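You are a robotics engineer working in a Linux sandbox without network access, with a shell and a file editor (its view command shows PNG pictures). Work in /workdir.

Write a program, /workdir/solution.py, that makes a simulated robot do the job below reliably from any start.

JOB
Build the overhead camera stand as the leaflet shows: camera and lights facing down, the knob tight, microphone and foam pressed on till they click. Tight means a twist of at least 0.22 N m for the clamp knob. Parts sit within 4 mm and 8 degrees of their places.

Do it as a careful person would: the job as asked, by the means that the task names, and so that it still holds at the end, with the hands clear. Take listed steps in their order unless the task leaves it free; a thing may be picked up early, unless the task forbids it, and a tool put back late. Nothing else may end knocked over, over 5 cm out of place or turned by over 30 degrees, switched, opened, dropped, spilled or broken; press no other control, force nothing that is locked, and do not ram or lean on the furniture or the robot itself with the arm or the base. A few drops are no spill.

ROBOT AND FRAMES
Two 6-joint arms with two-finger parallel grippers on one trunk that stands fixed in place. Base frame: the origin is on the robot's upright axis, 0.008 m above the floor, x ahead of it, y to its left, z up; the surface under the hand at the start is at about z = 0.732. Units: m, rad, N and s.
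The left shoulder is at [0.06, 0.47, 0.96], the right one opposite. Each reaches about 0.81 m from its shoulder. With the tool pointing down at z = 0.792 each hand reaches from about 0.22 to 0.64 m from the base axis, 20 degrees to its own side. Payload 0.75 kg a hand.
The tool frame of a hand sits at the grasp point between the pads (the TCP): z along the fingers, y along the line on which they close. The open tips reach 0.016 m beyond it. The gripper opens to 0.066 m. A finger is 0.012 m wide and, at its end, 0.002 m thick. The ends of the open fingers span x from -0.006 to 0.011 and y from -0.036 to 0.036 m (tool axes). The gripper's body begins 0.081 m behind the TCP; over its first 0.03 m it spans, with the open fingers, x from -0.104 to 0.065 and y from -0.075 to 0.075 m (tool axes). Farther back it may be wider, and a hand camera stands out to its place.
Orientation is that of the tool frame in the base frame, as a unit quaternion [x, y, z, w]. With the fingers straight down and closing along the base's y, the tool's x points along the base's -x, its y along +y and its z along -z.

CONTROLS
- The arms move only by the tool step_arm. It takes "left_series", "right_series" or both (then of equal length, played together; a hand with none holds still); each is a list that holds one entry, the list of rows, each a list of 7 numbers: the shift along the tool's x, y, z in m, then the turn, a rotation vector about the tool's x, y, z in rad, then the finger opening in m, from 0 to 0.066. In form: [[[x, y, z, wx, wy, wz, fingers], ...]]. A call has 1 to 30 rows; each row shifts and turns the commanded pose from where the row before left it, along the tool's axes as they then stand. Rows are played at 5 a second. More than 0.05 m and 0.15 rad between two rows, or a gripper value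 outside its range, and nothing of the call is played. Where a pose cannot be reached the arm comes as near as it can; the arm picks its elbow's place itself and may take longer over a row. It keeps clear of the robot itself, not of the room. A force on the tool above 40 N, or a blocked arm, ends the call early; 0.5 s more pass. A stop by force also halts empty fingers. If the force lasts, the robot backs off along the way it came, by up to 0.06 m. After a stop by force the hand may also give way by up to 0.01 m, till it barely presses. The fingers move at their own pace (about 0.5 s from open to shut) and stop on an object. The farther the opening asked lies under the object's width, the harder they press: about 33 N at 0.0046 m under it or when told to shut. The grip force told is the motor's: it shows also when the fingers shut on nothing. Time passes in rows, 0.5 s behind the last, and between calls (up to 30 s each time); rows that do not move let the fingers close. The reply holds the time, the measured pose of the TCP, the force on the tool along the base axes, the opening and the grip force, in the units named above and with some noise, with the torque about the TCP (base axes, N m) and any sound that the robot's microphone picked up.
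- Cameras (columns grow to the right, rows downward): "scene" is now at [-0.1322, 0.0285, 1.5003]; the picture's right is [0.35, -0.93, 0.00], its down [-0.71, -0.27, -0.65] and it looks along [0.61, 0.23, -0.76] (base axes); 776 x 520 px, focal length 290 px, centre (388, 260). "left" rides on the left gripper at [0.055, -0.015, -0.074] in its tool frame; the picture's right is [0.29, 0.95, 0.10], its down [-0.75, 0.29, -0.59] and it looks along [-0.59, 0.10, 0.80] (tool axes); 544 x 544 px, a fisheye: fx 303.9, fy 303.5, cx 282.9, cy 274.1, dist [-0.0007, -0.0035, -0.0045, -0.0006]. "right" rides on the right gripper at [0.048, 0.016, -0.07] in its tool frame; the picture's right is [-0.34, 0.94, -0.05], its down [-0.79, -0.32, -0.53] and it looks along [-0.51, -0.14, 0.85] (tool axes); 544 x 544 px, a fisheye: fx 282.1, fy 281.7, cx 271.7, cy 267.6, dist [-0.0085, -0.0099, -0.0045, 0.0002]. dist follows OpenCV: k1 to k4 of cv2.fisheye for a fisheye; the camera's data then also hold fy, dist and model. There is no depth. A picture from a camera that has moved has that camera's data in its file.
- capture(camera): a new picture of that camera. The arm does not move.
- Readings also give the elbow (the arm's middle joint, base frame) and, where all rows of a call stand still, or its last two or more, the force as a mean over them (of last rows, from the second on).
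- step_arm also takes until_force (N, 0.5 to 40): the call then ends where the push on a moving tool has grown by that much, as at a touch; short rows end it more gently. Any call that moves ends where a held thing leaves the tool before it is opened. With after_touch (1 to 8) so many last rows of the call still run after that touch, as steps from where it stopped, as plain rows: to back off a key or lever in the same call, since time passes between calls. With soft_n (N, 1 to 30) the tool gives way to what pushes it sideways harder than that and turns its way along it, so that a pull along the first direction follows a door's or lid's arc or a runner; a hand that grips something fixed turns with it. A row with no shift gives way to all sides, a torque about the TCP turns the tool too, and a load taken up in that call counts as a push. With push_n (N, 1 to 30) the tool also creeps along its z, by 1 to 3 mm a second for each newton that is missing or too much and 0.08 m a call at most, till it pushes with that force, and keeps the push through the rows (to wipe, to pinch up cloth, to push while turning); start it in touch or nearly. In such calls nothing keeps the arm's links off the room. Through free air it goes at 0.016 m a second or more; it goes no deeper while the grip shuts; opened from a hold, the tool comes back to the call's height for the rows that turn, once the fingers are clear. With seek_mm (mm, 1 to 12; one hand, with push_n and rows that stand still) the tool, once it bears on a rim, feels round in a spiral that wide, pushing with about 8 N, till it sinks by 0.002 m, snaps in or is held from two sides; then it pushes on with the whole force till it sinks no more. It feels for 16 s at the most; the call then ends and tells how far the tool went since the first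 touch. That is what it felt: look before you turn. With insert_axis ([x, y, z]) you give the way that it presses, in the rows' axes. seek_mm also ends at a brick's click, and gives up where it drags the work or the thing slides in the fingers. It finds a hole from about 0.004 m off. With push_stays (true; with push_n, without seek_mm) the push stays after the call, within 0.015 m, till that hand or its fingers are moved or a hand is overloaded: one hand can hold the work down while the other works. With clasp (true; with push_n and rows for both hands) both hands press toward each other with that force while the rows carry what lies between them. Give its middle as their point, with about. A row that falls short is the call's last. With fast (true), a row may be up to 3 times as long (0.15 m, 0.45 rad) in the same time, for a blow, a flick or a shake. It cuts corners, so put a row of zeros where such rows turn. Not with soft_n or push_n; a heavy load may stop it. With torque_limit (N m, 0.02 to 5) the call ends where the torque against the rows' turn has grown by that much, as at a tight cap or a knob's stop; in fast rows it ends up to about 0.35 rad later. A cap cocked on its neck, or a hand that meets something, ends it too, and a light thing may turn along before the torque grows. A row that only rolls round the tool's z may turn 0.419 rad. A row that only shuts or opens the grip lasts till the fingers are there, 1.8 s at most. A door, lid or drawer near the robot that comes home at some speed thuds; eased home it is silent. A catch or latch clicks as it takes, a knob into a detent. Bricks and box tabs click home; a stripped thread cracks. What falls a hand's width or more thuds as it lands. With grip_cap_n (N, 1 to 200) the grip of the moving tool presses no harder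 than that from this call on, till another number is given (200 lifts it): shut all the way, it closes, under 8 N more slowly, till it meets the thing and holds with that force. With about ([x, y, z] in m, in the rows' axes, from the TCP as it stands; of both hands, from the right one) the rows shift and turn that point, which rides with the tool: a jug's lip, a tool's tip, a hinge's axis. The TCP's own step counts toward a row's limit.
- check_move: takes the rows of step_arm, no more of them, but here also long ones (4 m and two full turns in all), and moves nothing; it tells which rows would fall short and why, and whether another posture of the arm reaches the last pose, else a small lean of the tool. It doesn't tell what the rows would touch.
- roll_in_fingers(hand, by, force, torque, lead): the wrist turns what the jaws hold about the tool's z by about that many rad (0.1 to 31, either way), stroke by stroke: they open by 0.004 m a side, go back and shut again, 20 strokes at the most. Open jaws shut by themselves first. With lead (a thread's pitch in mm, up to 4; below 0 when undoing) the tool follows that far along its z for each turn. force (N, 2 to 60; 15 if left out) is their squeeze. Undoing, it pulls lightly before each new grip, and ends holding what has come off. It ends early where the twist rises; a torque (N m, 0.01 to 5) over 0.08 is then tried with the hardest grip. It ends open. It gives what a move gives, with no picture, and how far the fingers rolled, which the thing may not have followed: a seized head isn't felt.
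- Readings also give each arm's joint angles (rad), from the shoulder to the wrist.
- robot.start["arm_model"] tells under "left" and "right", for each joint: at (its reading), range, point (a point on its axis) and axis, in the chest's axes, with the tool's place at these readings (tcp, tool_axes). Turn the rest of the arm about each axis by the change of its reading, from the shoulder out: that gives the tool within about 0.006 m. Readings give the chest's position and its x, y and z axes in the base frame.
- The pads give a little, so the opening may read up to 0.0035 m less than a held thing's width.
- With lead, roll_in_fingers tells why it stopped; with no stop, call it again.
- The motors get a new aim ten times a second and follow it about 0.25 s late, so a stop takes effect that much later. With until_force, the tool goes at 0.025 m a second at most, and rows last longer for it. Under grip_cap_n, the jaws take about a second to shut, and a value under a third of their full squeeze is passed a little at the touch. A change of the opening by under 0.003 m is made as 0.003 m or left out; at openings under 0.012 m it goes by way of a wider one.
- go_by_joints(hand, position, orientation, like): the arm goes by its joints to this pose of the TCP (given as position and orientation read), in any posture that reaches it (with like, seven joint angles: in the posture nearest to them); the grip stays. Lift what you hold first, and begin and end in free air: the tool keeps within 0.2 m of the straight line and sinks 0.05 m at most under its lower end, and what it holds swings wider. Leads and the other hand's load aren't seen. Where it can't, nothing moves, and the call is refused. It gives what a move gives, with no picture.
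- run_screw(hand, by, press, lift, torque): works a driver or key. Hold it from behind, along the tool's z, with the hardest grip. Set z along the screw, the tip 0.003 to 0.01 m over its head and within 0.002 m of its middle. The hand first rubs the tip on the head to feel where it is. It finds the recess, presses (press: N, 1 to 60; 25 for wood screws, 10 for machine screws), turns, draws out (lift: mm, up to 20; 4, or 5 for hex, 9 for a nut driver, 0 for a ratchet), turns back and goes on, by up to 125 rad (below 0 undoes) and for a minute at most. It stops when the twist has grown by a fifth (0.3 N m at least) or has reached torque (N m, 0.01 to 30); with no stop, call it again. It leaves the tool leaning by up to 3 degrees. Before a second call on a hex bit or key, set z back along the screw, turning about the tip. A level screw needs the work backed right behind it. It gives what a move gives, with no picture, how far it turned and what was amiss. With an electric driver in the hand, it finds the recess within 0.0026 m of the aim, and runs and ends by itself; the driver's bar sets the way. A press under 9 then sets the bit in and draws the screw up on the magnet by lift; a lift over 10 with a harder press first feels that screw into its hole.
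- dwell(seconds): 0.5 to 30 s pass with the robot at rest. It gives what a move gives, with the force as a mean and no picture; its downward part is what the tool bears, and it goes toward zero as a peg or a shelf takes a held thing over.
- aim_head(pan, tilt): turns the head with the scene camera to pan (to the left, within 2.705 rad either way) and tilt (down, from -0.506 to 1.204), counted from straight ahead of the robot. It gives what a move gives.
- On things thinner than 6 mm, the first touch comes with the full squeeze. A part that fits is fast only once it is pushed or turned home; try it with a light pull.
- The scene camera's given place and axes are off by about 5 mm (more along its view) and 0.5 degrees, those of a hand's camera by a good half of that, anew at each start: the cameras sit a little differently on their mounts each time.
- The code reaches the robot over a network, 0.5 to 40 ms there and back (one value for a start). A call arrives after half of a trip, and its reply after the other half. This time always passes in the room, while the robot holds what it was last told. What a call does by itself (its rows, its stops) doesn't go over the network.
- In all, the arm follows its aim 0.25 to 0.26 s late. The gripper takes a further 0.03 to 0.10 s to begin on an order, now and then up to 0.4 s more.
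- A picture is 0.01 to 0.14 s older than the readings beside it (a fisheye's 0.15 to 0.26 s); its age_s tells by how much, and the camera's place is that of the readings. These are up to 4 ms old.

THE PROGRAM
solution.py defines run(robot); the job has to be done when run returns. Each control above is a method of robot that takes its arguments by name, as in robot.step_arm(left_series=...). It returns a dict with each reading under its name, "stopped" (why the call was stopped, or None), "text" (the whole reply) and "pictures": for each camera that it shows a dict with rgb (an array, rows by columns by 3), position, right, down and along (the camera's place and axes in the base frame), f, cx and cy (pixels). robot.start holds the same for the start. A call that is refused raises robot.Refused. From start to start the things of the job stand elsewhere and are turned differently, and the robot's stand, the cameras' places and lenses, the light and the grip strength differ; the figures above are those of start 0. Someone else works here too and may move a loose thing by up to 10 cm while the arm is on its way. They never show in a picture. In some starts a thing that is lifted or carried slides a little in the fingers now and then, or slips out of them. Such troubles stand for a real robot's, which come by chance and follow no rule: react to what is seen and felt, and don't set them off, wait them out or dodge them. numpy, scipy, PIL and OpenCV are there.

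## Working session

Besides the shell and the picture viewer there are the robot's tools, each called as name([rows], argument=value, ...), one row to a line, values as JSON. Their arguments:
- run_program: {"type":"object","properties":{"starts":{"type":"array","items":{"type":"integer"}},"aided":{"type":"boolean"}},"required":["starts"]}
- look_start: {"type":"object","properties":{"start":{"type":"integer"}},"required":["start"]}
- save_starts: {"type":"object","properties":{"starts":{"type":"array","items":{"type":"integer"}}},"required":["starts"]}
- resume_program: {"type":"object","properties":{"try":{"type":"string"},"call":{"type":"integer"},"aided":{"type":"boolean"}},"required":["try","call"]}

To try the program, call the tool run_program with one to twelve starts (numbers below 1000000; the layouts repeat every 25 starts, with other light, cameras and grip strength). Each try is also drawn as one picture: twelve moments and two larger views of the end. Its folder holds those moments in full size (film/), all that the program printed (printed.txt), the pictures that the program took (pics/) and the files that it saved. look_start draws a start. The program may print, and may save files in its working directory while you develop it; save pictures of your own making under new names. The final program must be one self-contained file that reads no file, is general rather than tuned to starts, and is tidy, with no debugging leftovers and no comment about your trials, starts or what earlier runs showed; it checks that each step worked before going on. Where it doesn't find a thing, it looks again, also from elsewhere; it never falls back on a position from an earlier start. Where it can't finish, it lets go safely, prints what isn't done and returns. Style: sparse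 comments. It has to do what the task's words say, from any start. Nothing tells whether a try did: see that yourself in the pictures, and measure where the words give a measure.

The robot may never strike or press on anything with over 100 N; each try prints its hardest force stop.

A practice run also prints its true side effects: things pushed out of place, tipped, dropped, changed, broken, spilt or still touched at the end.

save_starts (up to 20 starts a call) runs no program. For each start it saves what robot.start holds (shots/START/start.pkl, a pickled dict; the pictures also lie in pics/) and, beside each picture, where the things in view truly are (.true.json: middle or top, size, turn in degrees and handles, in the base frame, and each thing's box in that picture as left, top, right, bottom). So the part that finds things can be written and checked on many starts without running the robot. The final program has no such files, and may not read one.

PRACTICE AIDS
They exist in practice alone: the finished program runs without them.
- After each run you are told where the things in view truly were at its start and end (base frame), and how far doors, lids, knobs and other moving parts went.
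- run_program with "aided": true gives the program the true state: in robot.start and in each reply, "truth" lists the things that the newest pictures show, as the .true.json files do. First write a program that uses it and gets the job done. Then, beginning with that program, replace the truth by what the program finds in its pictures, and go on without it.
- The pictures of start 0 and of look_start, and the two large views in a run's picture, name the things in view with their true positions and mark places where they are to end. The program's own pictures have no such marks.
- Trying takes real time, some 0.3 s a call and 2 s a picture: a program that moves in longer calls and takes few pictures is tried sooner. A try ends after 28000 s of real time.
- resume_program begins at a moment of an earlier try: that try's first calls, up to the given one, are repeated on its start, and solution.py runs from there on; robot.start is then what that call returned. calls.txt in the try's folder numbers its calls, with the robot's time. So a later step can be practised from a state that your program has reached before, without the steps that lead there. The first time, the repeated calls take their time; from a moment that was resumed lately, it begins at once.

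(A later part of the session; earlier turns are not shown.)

View /workdir/tmp/a.png

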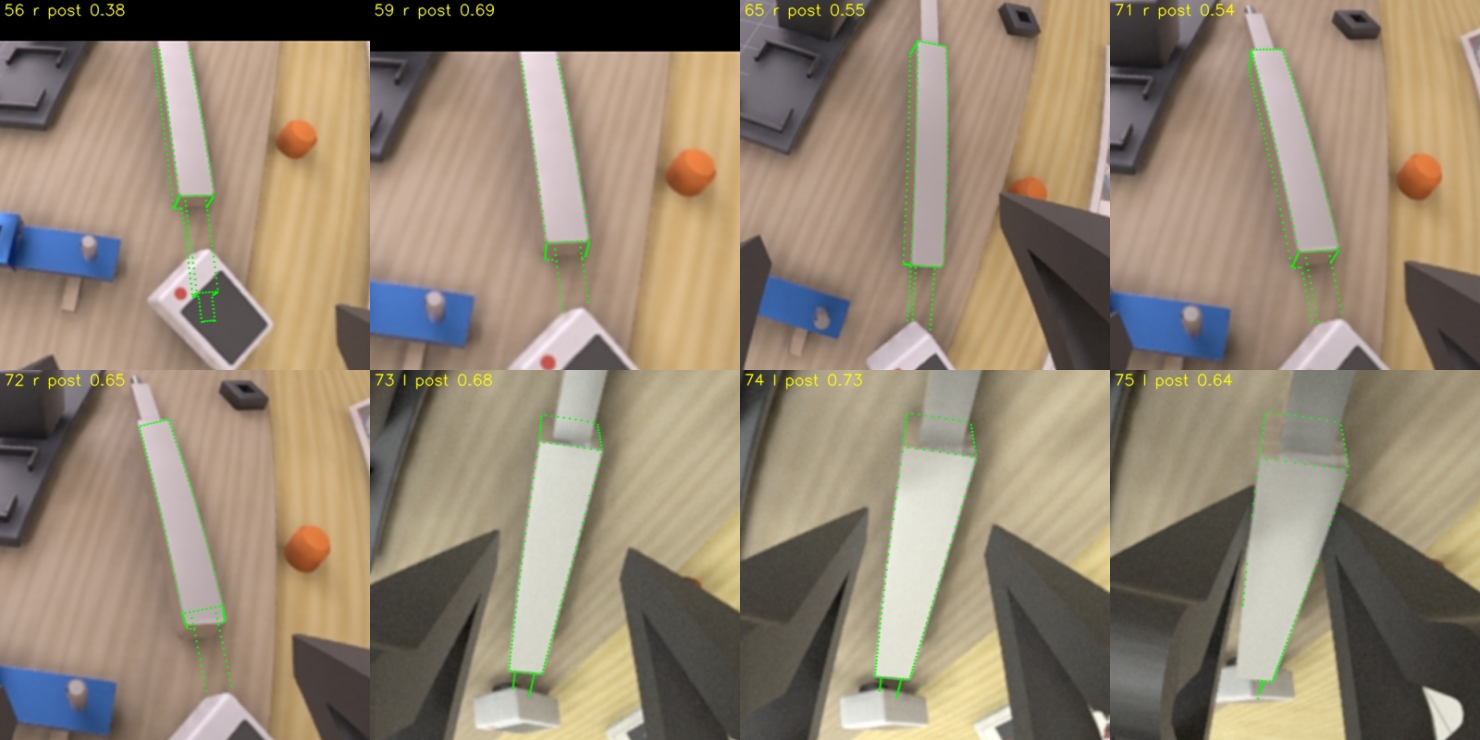

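```bash
cd /workdir && wc -l src/*.py && cat src/f_world.py src/i_find.py
```

```text
   120 src/a_geom.py
   142 src/b_shape.py
   245 src/c_parts.py
   190 src/d_view.py
   221 src/e_arm.py
   257 src/f_world.py
   172 src/g_space.py
   147 src/h_plan.py
   333 src/i_find.py
   539 src/j_build.py
  2366 total


# ---------------------------------------------------------------- what is known

class Thing:
    def __init__(self, name, kind):
        self.name, self.kind = name, kind
        self.parent, self.local, self.shape, self.size = None, None, None, 1.0
        self.tried, self.trail, self.score, self.clicked = [], [], 0.0, False

    @property
    def known(self):
        return self.local is not None and (not isinstance(self.parent, Thing) or self.parent.known)

    @property
    def pose(self):
        return self.local if self.parent is None else self.parent.pose @ self.local

    @property
    def middle(self):
        return apply(self.pose, self.shape.middle)

    @property
    def solids(self):
        return placed(self.shape.solids, self.pose)

    @property
    def squashed(self):
        return self.kind.soft and isinstance(self.parent, Arm) and self.parent.width < 0.85 * self.parent.grasp.width

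    @property
    def twins(self):
        """The turns of the part that make no difference."""
        centre = pose(p=self.shape.middle * Z)
        return centre @ self.kind.twins @ inv(centre)

    @property
    def lookalikes(self):
        """Wrong poses that have the same outline as the present one."""
        return [turned(self.pose, rot(np.pi * self.pose[:3, 0]), self.middle)] if self.kind.sides == 2 else []

    def rests(self):
        """The rotations in which the part can lie, the steadiest first."""
        pieces = self.shape.corners
        centre = np.average([piece.mean(0) for piece in pieces], 0, [ConvexHull(piece).volume for piece in pieces])
        outline = apply(spins(1 if self.kind.keyed else 24), self.shape.points).reshape(-1, 3)
        planes = np.unique(ConvexHull(outline).equations.round(6), axis=0)
        heights = -(planes[:, :3] @ centre + planes[:, 3])
        steady = (depth_in([planes], centre + heights[:, None] * planes[:, :3]) > -1e-5) & (heights < 3 * heights.min())
        ups = []
        for up in -planes[steady, :3][np.argsort(heights[steady])]:
            if all(angle(self.kind.twins[:, :3, :3] @ up, other).min() > 0.3 for other in ups):
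                ups.append(up)
        return [swing(up, Z) for up in ups] if self.kind.seat else [np.eye(3)]

    def nearest(self, T):
        """Of the poses that are as good as T, the one that is turned the least against the present one."""
        poses = T @ self.twins
        return poses[(poses * self.pose)[:, :3, :3].sum((1, 2)).argmax()]

    def mistrust(self, grasp):
        """A cost on grasps like those that were tried already."""
        return sum(1.5 * np.exp(-((self.twins @ T - grasp)[:, :3] ** 2 @ [5, 5, 5, 1e4]).sum(1).min()) for T in self.tried)

    def around(self, point, R):
        """The pose with this rotation that has the part's middle at the point."""
        return pose(R, point - R @ self.shape.middle)

    def rides_on(self, other):
        return self is other or self.parent is other or isinstance(self.parent, Thing) and self.parent.rides_on(other)


def doubt_of(shift, spin):
    return np.diag(np.r_[np.broadcast_to(shift, 3), np.broadcast_to(spin, 3)] ** 2)


def slab(x, y, z):
    return np.unique(ConvexHull(list(itertools.product(x, y, z))).equations.round(7), axis=0)


SLACK = doubt_of(0.6 * MM, 0.0025)
DECK = slab((-0.4, 0.2), (-0.8, 0.8), (0, 0.92))


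class World:
    """A Kalman filter over the arms' errors, the kit's scale and the things' poses on their parents."""

    def __init__(self, robot, arms, things):
        self.robot, self.arms, self.things, self.head = robot, arms, things, Head()
        keys = [(arm, field) for arm in arms for field in ("offsets", "root", "slack", "mount")]
        keys += [(self.head, "mount")] + [(thing, "local") for thing in things]
        self.slot = {key: slice(6 * i + 1, 6 * i + 7) for i, key in enumerate(keys)}
        self.P = np.zeros((6 * len(keys) + 1,) * 2)
        self.P[0, 0] = 0.03 ** 2
        self.scale, self.drawn_scale, self.table_height = 0.97, None, 0.74
        self.last_seen, self.rest = {arm: arm.q for arm in arms}, None
        self.board, self.room = things[0], [DECK, slab((-1, 2), (0.57, 1), (0, 2))]
        for arm in arms:
            self.add((arm, "offsets"), doubt_of([0.02, 0.01, 0.012], [0.045, 0.035, 0.03]))
            self.add((arm, "root"), doubt_of(1.5 * MM, 0.002))
            self.add((arm, "slack"), SLACK)
            self.add((arm, "mount"), doubt_of(2.6 * MM, 0.006))
        self.redraw()

    def add(self, key, doubt):
        self.P[self.slot[key], self.slot[key]] += doubt

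    def redraw(self):
        self.drawn_scale = self.scale
        for thing in self.things:
            thing.shape = Shape(self.scale * thing.size, thing.kind.pitch)
            thing.kind.draw(thing.shape)
            thing.shape.finish()

    def put(self, thing, T, doubt, parent=None):
        """Forgets what was known of a thing and starts from pose T."""
        for arm in self.arms:
            arm.held = thing if arm is parent else None if arm.held is thing else arm.held
        thing.parent, thing.local = parent, T if parent is None else inv(parent.pose) @ T
        slot = self.slot[thing, "local"]
        self.P[slot], self.P[:, slot] = 0, 0
        self.loosen(thing, doubt)

    def forget(self, thing):
        if thing.known:
            thing.trail.append(np.r_[thing.middle[:2], self.table_height + 0.02])
        self.put(thing, None, doubt_of(0, 0))

    def loosen(self, thing, doubt, pivot=None):
        A = adjoint(pose(p=thing.shape.middle if pivot is None else pivot))
        A[:, 5] *= thing.kind.sides > 0
        self.add((thing, "local"), A @ doubt @ A.T)

    def effect(self, owner, frame):
        """How the state moves an arm's tool or a thing, as a step in the axes of frame."""
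        J, back = np.zeros((6, len(self.P))), inv(frame)
        while isinstance(owner, Thing):
            J[:, self.slot[owner, "local"]] = adjoint(back @ owner.pose)
            owner = owner.parent
        if owner in self.arms:
            frames = owner.frames(owner.q)
            J[:, self.slot[owner, "offsets"]] = np.array([adjoint(back @ F)[:, 3 + a] for F, a in zip(frames, AXES)]).T
            J[:, self.slot[owner, "root"]] = adjoint(back @ owner.root)
            J[:, self.slot[owner, "slack"]] = adjoint(back @ frames[-1])
        return J

    def aim_head(self, pan, tilt):
        self.robot.aim_head(pan=pan, tilt=tilt)
        self.head.mount = None
        self.add((self.head, "mount"), doubt_of([0.005, 0.005, 0.01], 0.009))
        return self.capture(self.head)

    def capture(self, arm):
        """A picture taken at rest, since it is older than the readings."""
        if any(each.reply is not self.rest for each in self.arms):
            self.rest = self.robot.dwell(seconds=0.5)
            for each in self.arms:
                each.read(self.rest)
        picture = self.robot.capture(camera=arm.name)["pictures"][arm.name]
        if arm is self.head:
            arm.mount = camera_pose(picture) if arm.mount is None else arm.mount
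            return View(picture, arm)
        kept = np.exp(-norm((arm.q - self.last_seen[arm]) * [2, 2, 2, 1, 1, 1]))
        slot = self.slot[arm, "slack"]
        self.P[slot] *= kept
        self.P[:, slot] *= kept
        self.P[slot, slot] += (1 - kept ** 2) * SLACK
        arm.slack, self.last_seen[arm] = step(kept * gap(np.eye(4), arm.slack)), arm.q
        return View(picture, arm)

    def obscure(self, view, thing):
        """Tells the view what may hide the thing."""
        solids = [s for t in self.things if t.known and t is not thing for s in placed(t.shape.solids[t.kind.floors:], t.pose)]
        solids += [s for arm in self.arms if arm is not view.camera for s in arm_solids(arm, arm.q)]
        view.blockers = view.fingers + placed(solids, inv(view.pose))

    def expect(self, view, thing):
        """Where a fresh view should show the thing, how that depends on the state, and its covariance."""
        T, camera = thing.pose, view.pose
        M = inv(camera) @ T
        J = self.effect(thing, T) - self.effect(view.camera, T)
        J[:, self.slot[view.camera, "mount"]] = -adjoint(inv(M))
        J[:3, 0] = inv(M)[:3, 3]
        M[:3, 3] *= self.drawn_scale / self.scale
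        self.obscure(view, thing)
        return M, J, J @ self.P @ J.T + doubt_of(0.02 * MM, 1e-4)

    def match(self, view, thing):
        M, _, S = self.expect(view, thing)
        e, _, normal = view.edges(thing.shape, M)
        if len(e) < 6:
            return Match(M)
        slopes = view.slopes(M, e[:, :3], normal)[1]
        spread = np.sqrt(np.percentile(((slopes @ S) * slopes).sum(1), 85))
        tries = [(M, (3, 2, 2))]
        if spread > 1:
            tries.append((M, (7, 4, 3, 2)))
        if spread > 2.5:
            start = view.slide(thing.shape, M, int(min(3 * spread, 60))).M
            tries += [(start, (4, 3, 2)), (start, (11, 7, 4, 3, 2))]
        if spread > 10:
            starts = [view.slide(thing.shape, start, 100, 2).M for start in turn(2, [0, -0.09, 0.09]) @ M]
            tries += [(start, (40, 25, 25, 15, 15, 9, 5, 3, 2)) for start in [M, *starts]]
        matches = [view.fit(thing.shape, start, M, S, reaches) for start, reaches in tries]
        for match in matches:
            d = gap(M, match.M)
            match.surprise = d @ np.linalg.solve(S, d)
        return max(matches, key=lambda match: match.score * min(1, match.count / len(e)) - 0.002 * match.surprise)

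    def absorb(self, view, thing, match):
        M, J, S = self.expect(view, thing)
        self.update(J, S, gap(M, match.M), match.information)

    def pin(self, thing, change, information):
        """Takes it as measured that a thing's pose on its parent is off by this step."""
        J = np.eye(len(self.P))[self.slot[thing, "local"]]
        S = J @ self.P @ J.T + doubt_of(0.02 * MM, 1e-4)
        self.update(J, S, np.linalg.solve(np.linalg.inv(S) + information, information @ change), information)

    def update(self, J, S, change, information):
        gain = self.P @ J.T @ np.linalg.inv(S)
        self.P -= gain @ (S - np.linalg.inv(np.linalg.inv(S) + information)) @ gain.T
        self.P = (self.P + self.P.T) / 2
        dx = gain @ change
        self.scale *= 1 + dx[0]
        for (owner, field), slot in self.slot.items():
            value = getattr(owner, field)
            if value is not None:
                setattr(owner, field, value + dx[slot] if field == "offsets" else value @ step(dx[slot]))
        if abs(self.scale / self.drawn_scale - 1) > 0.002:
            self.redraw()

    def sight_fingers(self, view):
        """Corrects the camera's place on its hand by the look of the fingers."""
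        arm, shape = view.camera, finger_shape(view.camera.width)
        M, J = inv(arm.mount), np.zeros((6, len(self.P)))
        J[:, self.slot[arm, "mount"]] = -adjoint(arm.mount)
        S = J @ self.P @ J.T + doubt_of(0.1 * MM, 0.001)
        view.blockers = []
        match = max((view.fit(shape, start, M, S, reaches) for start in (M, view.slide(shape, M, 30).M)
                     for reaches in ((4, 3, 2), (16, 10, 6, 3, 2))), key=lambda match: match.score)
        view.blockers = view.fingers
        if match.score > 0.4:
            self.update(J, S, gap(M, match.M), match.information / 4)
        return match


def arm_solids(arm, q):
    """The arm's hand and forearm as convex solids in the base frame."""
    frames = arm.frames(q)
    hand, forearm = finger_shape(arm.width), Shape(1)
    for limits in (((-22, 22), (-75, 75), (-108, -80)), ((20, 66), (-26, 26), (-98, -62)),
                   ((-104, -20), (-22, 22), (-140, -96)), ((-30, 30), (-30, 30), (-230, -108))):
        hand.solid(list(itertools.product(*limits)))
    forearm.solid(list(itertools.product((-30, 30), (-30, 30), (-30, 300))))
    return placed(hand.solids, frames[-1]) + placed(forearm.solids, frames[2])


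# ---------------------------------------------------------------- finding things

CELL, ABOVE_TABLE = 0.003, 0.018
CHART = np.stack(np.meshgrid(np.arange(0.17, 0.9, CELL), np.arange(-0.72, 0.72, CELL), 0), -1)[:, :, 0]


def chart_of(world, view, floors=()):
    """The view's colours as seen from above, without the known things; the last layer is what isn't bare table."""
    P = apply(inv(view.pose), CHART.reshape(-1, 3) + (world.table_height + ABOVE_TABLE) * Z).reshape(CHART.shape)
    uv = view.project(P)
    seen = view.inside(uv) & (P[..., 2] > 0)
    chart = np.dstack([view.sample(uv, tint.copy(), cv2.INTER_LINEAR) * seen for tint in np.moveaxis(view.tints, 2, 0)[:-1]])
    world.obscure(view, None)
    view.blockers += placed(floors, inv(view.pose))
    covered = np.zeros(seen.shape, np.uint8)
    covered[::2, ::2] = cv2.dilate(chart.max(2), np.ones((3, 3)))[::2, ::2] > 0.15
    covered[covered > 0] = np.concatenate([hidden(view.blockers, np.zeros(3), some, 1.5 * MM)
                                           for some in np.array_split(P[covered > 0], 30)])
    chart *= 1 - cv2.dilate(covered, np.ones((3, 3)))[..., None]
    return np.dstack([chart, chart.sum(2).clip(0, 1) + 0.6 * ~seen]).astype(np.float32)


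def hints(world, chart, thing, most=3):
    """Places where the chart has a patch of the thing's colours and size, the likeliest first."""
    shape, R = thing.shape, thing.rests[0]
    layers = [chart[..., colour].copy() for colour in thing.kind.colours]
    half = int(shape.radius / CELL) + 5
    best = np.zeros(chart.shape[:2], np.float32)
    for S in spins(24 if shape.radius > 0.05 else 3):
        figure = np.zeros((2 * half + 1,) * 2, np.float32)
        for piece in shape.corners:
            outline = ((piece - shape.middle) @ (S[:2, :3] @ R).T / CELL + half).round().astype(np.int32)
            cv2.fillConvexPoly(figure, cv2.convexHull(outline), 1)
        rim = cv2.dilate(figure, np.ones((11, 11))) - cv2.dilate(figure, np.ones((5, 5)))
        shares = np.array([cv2.filter2D(layer, -1, figure / figure.sum()) for layer in layers])
        around = cv2.filter2D(0.7 * sum(layers) + 0.8 * chart[..., -1], -1, rim / rim.sum())
        best = np.maximum(best, np.minimum(shares.sum(0), 0.2 + 4 * shares.min(0)) - around)
    found = []
    while len(found) < most and best.max() > 0.12:
        row, column = divmod(best.argmax(), best.shape[1])
        found.append((best.max(), CHART[row, column] + (world.table_height + ABOVE_TABLE) * Z))
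        cv2.circle(best, (int(column), int(row)), half - 3, 0, -1)
    return found


def lying(thing, point):
    """The ways in which a thing may lie around a point."""
    count = 60 if thing.shape.radius > 0.05 else 24
    for R in thing.rests:
        alike = (thing.kind.sides or count) if abs(R[2, 2]) > 0.999 else 1
< truncated lines 322-351 >
...  if 0.25 < best.score < 0.7 and doubt[3, 3] > 0.01:
        middle = apply(best.M, shape.middle)
        nearer = [moved(best.M, -share * middle) for share in (0.05, 0.1, 0.15, 0.2) if large]
        best = refine([best.M] + [turned(best.M, rot(0.4 * axis), middle) for axis in spins(6)[:, :3, 0]] + nearer)
    return best


LEVEL = doubt_of([0.015, 0.015, 0.02], [0.002, 0.002, 0.1])
FLAT = doubt_of([2 * MM, 2 * MM, 0.2 * MM], [3e-4, 3e-4, 0.005])
PLAIN_FIRST = ("yoke", "boom", "battery", "weight", "foam", "camera", "post", "first light", "second light",
               "microphone", "spacer", "knob", "washer")


class Scout:
    """Moves the cameras about, finds the things and keeps track of them."""

    def __init__(self, robot):
        self.robot, self.arms = robot, [Arm(robot, "left", 1), Arm(robot, "right", -1)]
        self.things = {name: Thing(name, kind) for name, kind in KIT.items()}
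        self.board, self.leaflet, self.base = (self.things[name] for name in ("board", "leaflet", "base"))
        self.parts = [self.things[name] for name in PLAIN_FIRST]
        self.world = World(robot, self.arms, list(self.things.values()))
        self.board_places = self.board_votes = None

    def other(self, arm):
        return self.arms[arm is self.arms[0]]

    def stand(self):
        return [thing for thing in self.world.things if thing.known and thing.rides_on(self.base)]

    def carrier(self, thing):
        return self.things[thing.kind.seat[0]]

    def seat(self, thing):
        return self.carrier(thing).pose @ pose(p=np.array(thing.kind.seat[1:]) * self.world.scale * MM)

    def go(self, arm, q, spread=True):
        space = Space(self.world, arm)
        arm.travel(Route(space, q).stops()[1:], 0.8 if arm.held else 1)
        if spread and not arm.held and arm.opening < WIDEST and space.around_hand(arm.pose, WIDEST) > 4 * MM:
            arm.set_fingers(WIDEST)

    def park(self, *arms):
        for arm in arms:
            if abs(arm.q - arm.home).max() > 0.1:
                self.go(arm, arm.home)

    def position(self, arm, point, distance, **how):
        """Brings a hand's camera to where it sees a point."""
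        q = next(Space(self.world, arm).lookouts(point, distance, **how), None)
        if q is None:
            raise Trouble(f"the {arm.name} hand can't look there")
        self.go(arm, q)

    def look(self, point, distance, arms=None, **how):
        """A picture of a point by the nearest hand that can see it."""
        for arm in arms or sorted(self.arms, key=lambda arm: (bool(arm.held), -arm.side * point[1])):
            with contextlib.suppress(Trouble):
                if not self.other(arm).held:
                    self.park(self.other(arm))
                self.position(arm, point, distance, **how)
                return self.world.capture(arm)
        raise Trouble("no hand can look there")

    def track(self, view, thing, seeds=()):
        """Refines a thing's pose, or finds it near one of the seed poses. Returns None if too little of it shows."""
        if thing.squashed:
            return None
        match = self.world.match(view, thing)
        good = match.count >= 10 and match.score > 0.42 and match.surprise < 60
        log_match(self.world, view, thing, match, "track", good)
        if len(seeds) and not (good and match.score > 0.64):
            rival = search(self.world, view, thing, [*seeds, *thing.lookalikes], 0.015)
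            better = rival.merit > 1.17 * match.merit and rival.score * rival.count > match.score * match.count
            log_match(self.world, view, thing, rival, "rival", rival.score > 0.52 and (better or not good))
            if rival.score > 0.52 and (better or not good):
                self.adopt(view, thing, rival, thing.parent)
                return True
        if good:
            self.world.absorb(view, thing, match)
        return bool(good) if good or match.count > 0.6 * len(thing.shape.seen_from(inv(match.M)[:3, 3])) else None

    def adopt(self, view, thing, match, parent=None, doubt=doubt_of(0.01, 0.2)):
        match.M[:3, 3] *= self.world.scale / self.world.drawn_scale
        self.world.put(thing, view.pose @ match.M, doubt, parent)
        self.world.absorb(view, thing, match)

    def supported(self, thing, T):
        """Whether a part in this pose would lie on the table or on the stand, rather than in the air or inside it."""
        points = apply(T, thing.shape.edges[:, :3])
        foot = points[:, 2].min() - self.world.table_height
        depths = depth_in([s for each in self.stand() if each is not thing for s in each.solids], points)
        return -0.012 < foot < 0.04 or depths.max() > -5 * MM and (depths > 2 * MM).mean() < 0.1

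    def recognise(self, view, thing, point, reach, seeds=(), least=0.55):
        """Tries to find the thing lying near a point."""
        world, doubt = self.world, LEVEL if thing is self.base else doubt_of(6 * MM, 0.2)
        match = search(world, view, thing, [*seeds, *lying(thing, point)], reach, doubt)
        T = view.pose @ match.M
        rivals = [other for other in self.parts if other.known and other is not thing
                  and norm(other.middle - apply(T, thing.shape.middle)) < 0.016]
        good = match.score > least and (thing is self.base or self.supported(thing, T) and all(
            other.parent is None and other.kind.draw is not thing.kind.draw and other.score < match.score for other in rivals))
        log_match(self.world, view, thing, match, "recognise foot %.0f" % ((apply(T, thing.shape.points)[:, 2].min() - world.table_height) / MM), good)
        if good:
            thing.score = match.score
            self.adopt(view, thing, match, doubt=doubt)
            for other in rivals if thing is not self.base else ():
                world.forget(other)
        return good

    def disputed(self, view, thing):
        """Whether a fresh search in this view has the thing lying another way."""
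        rival = search(self.world, view, thing, [thing.pose, *lying(thing, thing.middle)], 0.012)
        log_match(self.world, view, thing, rival, "dispute %.2f" % norm(gap(thing.pose, thing.nearest(view.pose @ rival.M))[3:]), True)
        return rival.score > 0.47 and norm(gap(thing.pose, thing.nearest(view.pose @ rival.M))[3:]) > 0.4

    def scan(self, view, leave_out=None):
        """Takes in what a view shows, and returns leads to the missing things: strength, place and thing."""
        world, eye, leads = self.world, view.pose[:3, 3], []
        if view.camera in self.arms:
            self.survey(view)
            for thing in [self.base, *self.parts]:
                loose = thing.known and thing.parent is None and thing is not leave_out
                if loose and norm(thing.middle - eye) < 0.27 + 1.5 * thing.shape.radius:
                    world.loosen(thing, doubt_of([0.5 * MM, 0.5 * MM, 0.1 * MM], [3e-4, 3e-4, 0.003]))
                    if self.track(view, thing) is False and thing.kind.seat:
                        world.forget(thing)
        missing = [thing for thing in self.parts if thing.local is None]
        chart = chart_of(world, view, self.base.solids) if missing else None
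        for thing in missing:
            for strength, point in hints(world, chart, thing):
                strength *= self.credit(eye, point)
                if strength > 0.3 and not thing.known and norm(point - eye) < 0.3 + 2 * thing.shape.radius:
                    self.recognise(view, thing, point, 0.02, least=0.5 if thing.shape.radius > 0.05 else 0.55)
                leads.append((strength, point, thing))
        return leads

    def credit(self, eye, point):
        """How likely a patch of colour is a missing part rather than the leaflet or the room."""
        on_leaflet = hidden(self.leaflet.solids, eye, point[None], 0.025)[0]
        return (0.4 if on_leaflet else 1) * (0.4 if depth_in(self.board.solids, point[None])[0] < -0.09 else 1)

    def find(self, wanted):
        """Follows up the head's and the hands' leads, and combs the table, till the wanted things are known."""
        if all(thing.known for thing in wanted):
            return True
        self.park(*self.arms)
        leads = self.scan(self.world.capture(self.world.head))
        for thing in wanted:
            leads += [(0.7, point, thing) for point in thing.trail[-2:]]
            if thing.tried and self.carrier(thing) in self.stand():
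                leads.append((0.38, apply(self.seat(thing), thing.shape.middle + 0.015 * Z), thing))
        for strength, floor, xs, ys in ((0.42, self.board, (-0.27, 0, 0.27), (0.02,)),
                                        (0.34, self.base, (-0.05, 0.05), (-0.11, -0.04)),
                                        (0.3, self.board, (-0.4, -0.14, 0.14, 0.4), (-0.13, 0.16))):
            leads += [(strength, apply(floor.pose, (x, y, 0.02 if floor is self.base else 0.01)), None) for x in xs for y in ys]
        visited = [self.base.middle + Z]
        while len(visited) < 36 and (missing := [thing for thing in wanted if not thing.known]):
            leads = [(strength, point, thing) for strength, point, thing in leads if thing in [None, *missing]
                     and strength > 0.1 and norm(point - visited, axis=1).min() > 0.04]
            if not leads:
                break
            points = np.array([lead[1] for lead in leads])
            taken = [s for thing in self.parts if thing.known for s in thing.solids] + self.world.room
            worth = np.where(depth_in(taken, points - 4 * MM * Z) > -6 * MM, 0.2, 1) * [lead[0] for lead in leads]
            visited.append(points[np.argmax(worth - 0.3 * norm((points - visited[-1])[:, :2], axis=1))])
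            log("lead", visited[-1], [(round(float(l[0]), 2), l[2] and l[2].name) for l in leads if (l[1] == visited[-1]).all()])
            try:
                view = self.look(visited[-1], 0.23, elevation=65 * DEG)
            except Trouble:
                continue
            leads += self.scan(view)
            for thing in missing if len(missing) < 3 else ():
                if not thing.known:
                    self.recognise(view, thing, visited[-1], 0.06, least=0.62)
        return all(thing.known for thing in wanted)

    def calibrate(self, arm):
        """Learns the errors of an arm and its camera from the fingers and from three views of the base."""
        world, base = self.world, self.base
        world.sight_fingers(world.capture(arm))
        outward, good = heading(base.middle - arm.shoulder[:3, 3]), 0
        for distance, elevation, side in 2 * ((0.28, 55, 0), (0.2, 40, 0.6), (0.22, 70, -0.8), (0.3, 45, -0.4)):
            view = self.look(base.middle, distance, [arm], elevation=elevation * DEG, bearing=outward + side)
            good += self.track(view, base) or self.recognise(view, base, base.middle, 0.11, [base.pose])
            if good == 3:
                return view.balance(view.spots(base.shape, inv(view.pose) @ base.pose)[0])
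        raise Trouble(f"the {arm.name} camera doesn't show the base")

    def prepare(self):
        world, base = self.world, self.base
        for arm in self.arms:
            arm.resync()
            arm.travel([arm.home])
        for pan, tilt in ((0, 0.9), (0.2, 0.8), (-0.2, 1.0)):
            view = world.aim_head(pan, tilt)
            view.balance(view.project(apply(inv(view.pose), [(0.1, y, 0.74) for y in np.linspace(-0.3, 0.3, 25)])))
            if any(self.recognise(view, base, point + 0.025 * Z, 0.03, least=0.48)
                   for _, point in hints(world, chart_of(world, view), base, 5)):
                break
        else:
            raise Trouble("can't find the base")
        world.put(base, base.pose, LEVEL)
        for arm in self.arms:
            world.table_height = base.pose[2, 3] - 8 * MM
            self.calibrate(arm)
        self.track(view, base)
        view.balance(view.spots(base.shape, inv(view.pose) @ base.pose)[0])
        self.furnish(view)
        self.find_wall(view)
        log("prepared: scale", world.scale, "table", world.table_height, [a.offsets * 1000 for a in self.arms], [a.white for a in self.arms])
        self.park(*self.arms)

    def furnish(self, view):
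        """Finds the leaflet and the board in the head's picture."""
        world, eye, (x, y, _) = self.world, view.pose[:3, 3], self.base.middle
        world.table_height = z = self.base.pose[2, 3] - 8 * MM * world.scale
        seeds = [moved(turn(2, yaw * DEG), [0.7, 0, z + up]) for yaw in range(-114, -65, 8) for up in (-0.03, 0, 0.03)]
        T = view.pose @ search(world, view, self.leaflet, seeds, 0.3, doubt_of(0.04, [0.003, 0.003, 0.1])).M
        self.leaflet.size = np.clip((z - eye[2]) / (T[2, 3] - eye[2]), 0.85, 1.15)
        world.redraw()
        world.put(self.leaflet, moved(T, (self.leaflet.size - 1) * (T[:3, 3] - eye)), LEVEL)
        seeds = [moved(turn(2, yaw * DEG), [x + 0.05, y, self.base.pose[2, 3]]) for yaw in np.arange(-108, -71, 1.5)]
        self.board.local = view.pose @ search(world, view, self.board, seeds, 0.13, 16 * FLAT).M
        grid = np.array(np.meshgrid(np.arange(-18, 19, 3), np.arange(-75, 76, 3), np.linspace(-2, 2, 7))).reshape(3, -1).T
        self.board_places = self.board.pose @ moved(turn(2, grid[:, 2] * DEG), grid * [MM, MM, 0])
        self.board_votes = 30.0 * (abs(grid[:, 1]) < 10) - norm(grid, axis=1) / 10
        log_view(view, [self.board, self.leaflet, self.base], "furnish")

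    def find_wall(self, view):
        """Takes the line where the wood ends, left of the board, for the foot of the wall with the window sill."""
        xs = np.arange(-0.46, -0.72, -0.004)
        strip = np.stack(np.meshgrid(xs, np.linspace(-0.12, 0.2, 30), -0.008), -1)[:, :, 0]
        rgb = np.log(view.sample(view.project(apply(inv(view.pose) @ self.board.pose, strip))).clip(1))
        warmth = np.median(rgb[..., 0] - rgb[..., 2], 0)
        end = xs[(warmth[:-4] - warmth[4:]).argmax()]
        end = min(end, apply(inv(self.board.pose), (0.35, 0.55, 0.75))[0])
        wall, sill = slab((-2, end), (-2, 2), (-1, 2)), slab((-2, end + 0.045), (-2, -0.08), (0.14, 0.21))
        self.world.room = [DECK, *placed([wall, sill], self.board.pose)]
        log("wall", end, xs[(warmth[:-4] - warmth[4:]).argmax()], apply(self.board.pose, np.array([end, 0, 0])))

    def survey(self, view):
        """Adds a hand's view to the votes on where the faint board and its ribs lie."""
        world, board = self.world, self.board
        self.board_places[:, 2, 3] = self.base.pose[2, 3]
        self.board_votes += view.sweep(board.shape, self.board_places)
        M = inv(view.pose) @ self.board_places[self.board_votes.argmax()]
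        world.obscure(view, board)
        board.local = view.pose @ view.fit(board.shape, M, M, FLAT, (4, 3, 2)).M
        world.table_height = self.base.pose[2, 3] - 8 * MM * world.scale
        log("    board", board.pose[:3, 3], heading(board.pose[:3, 0]) / DEG)
```

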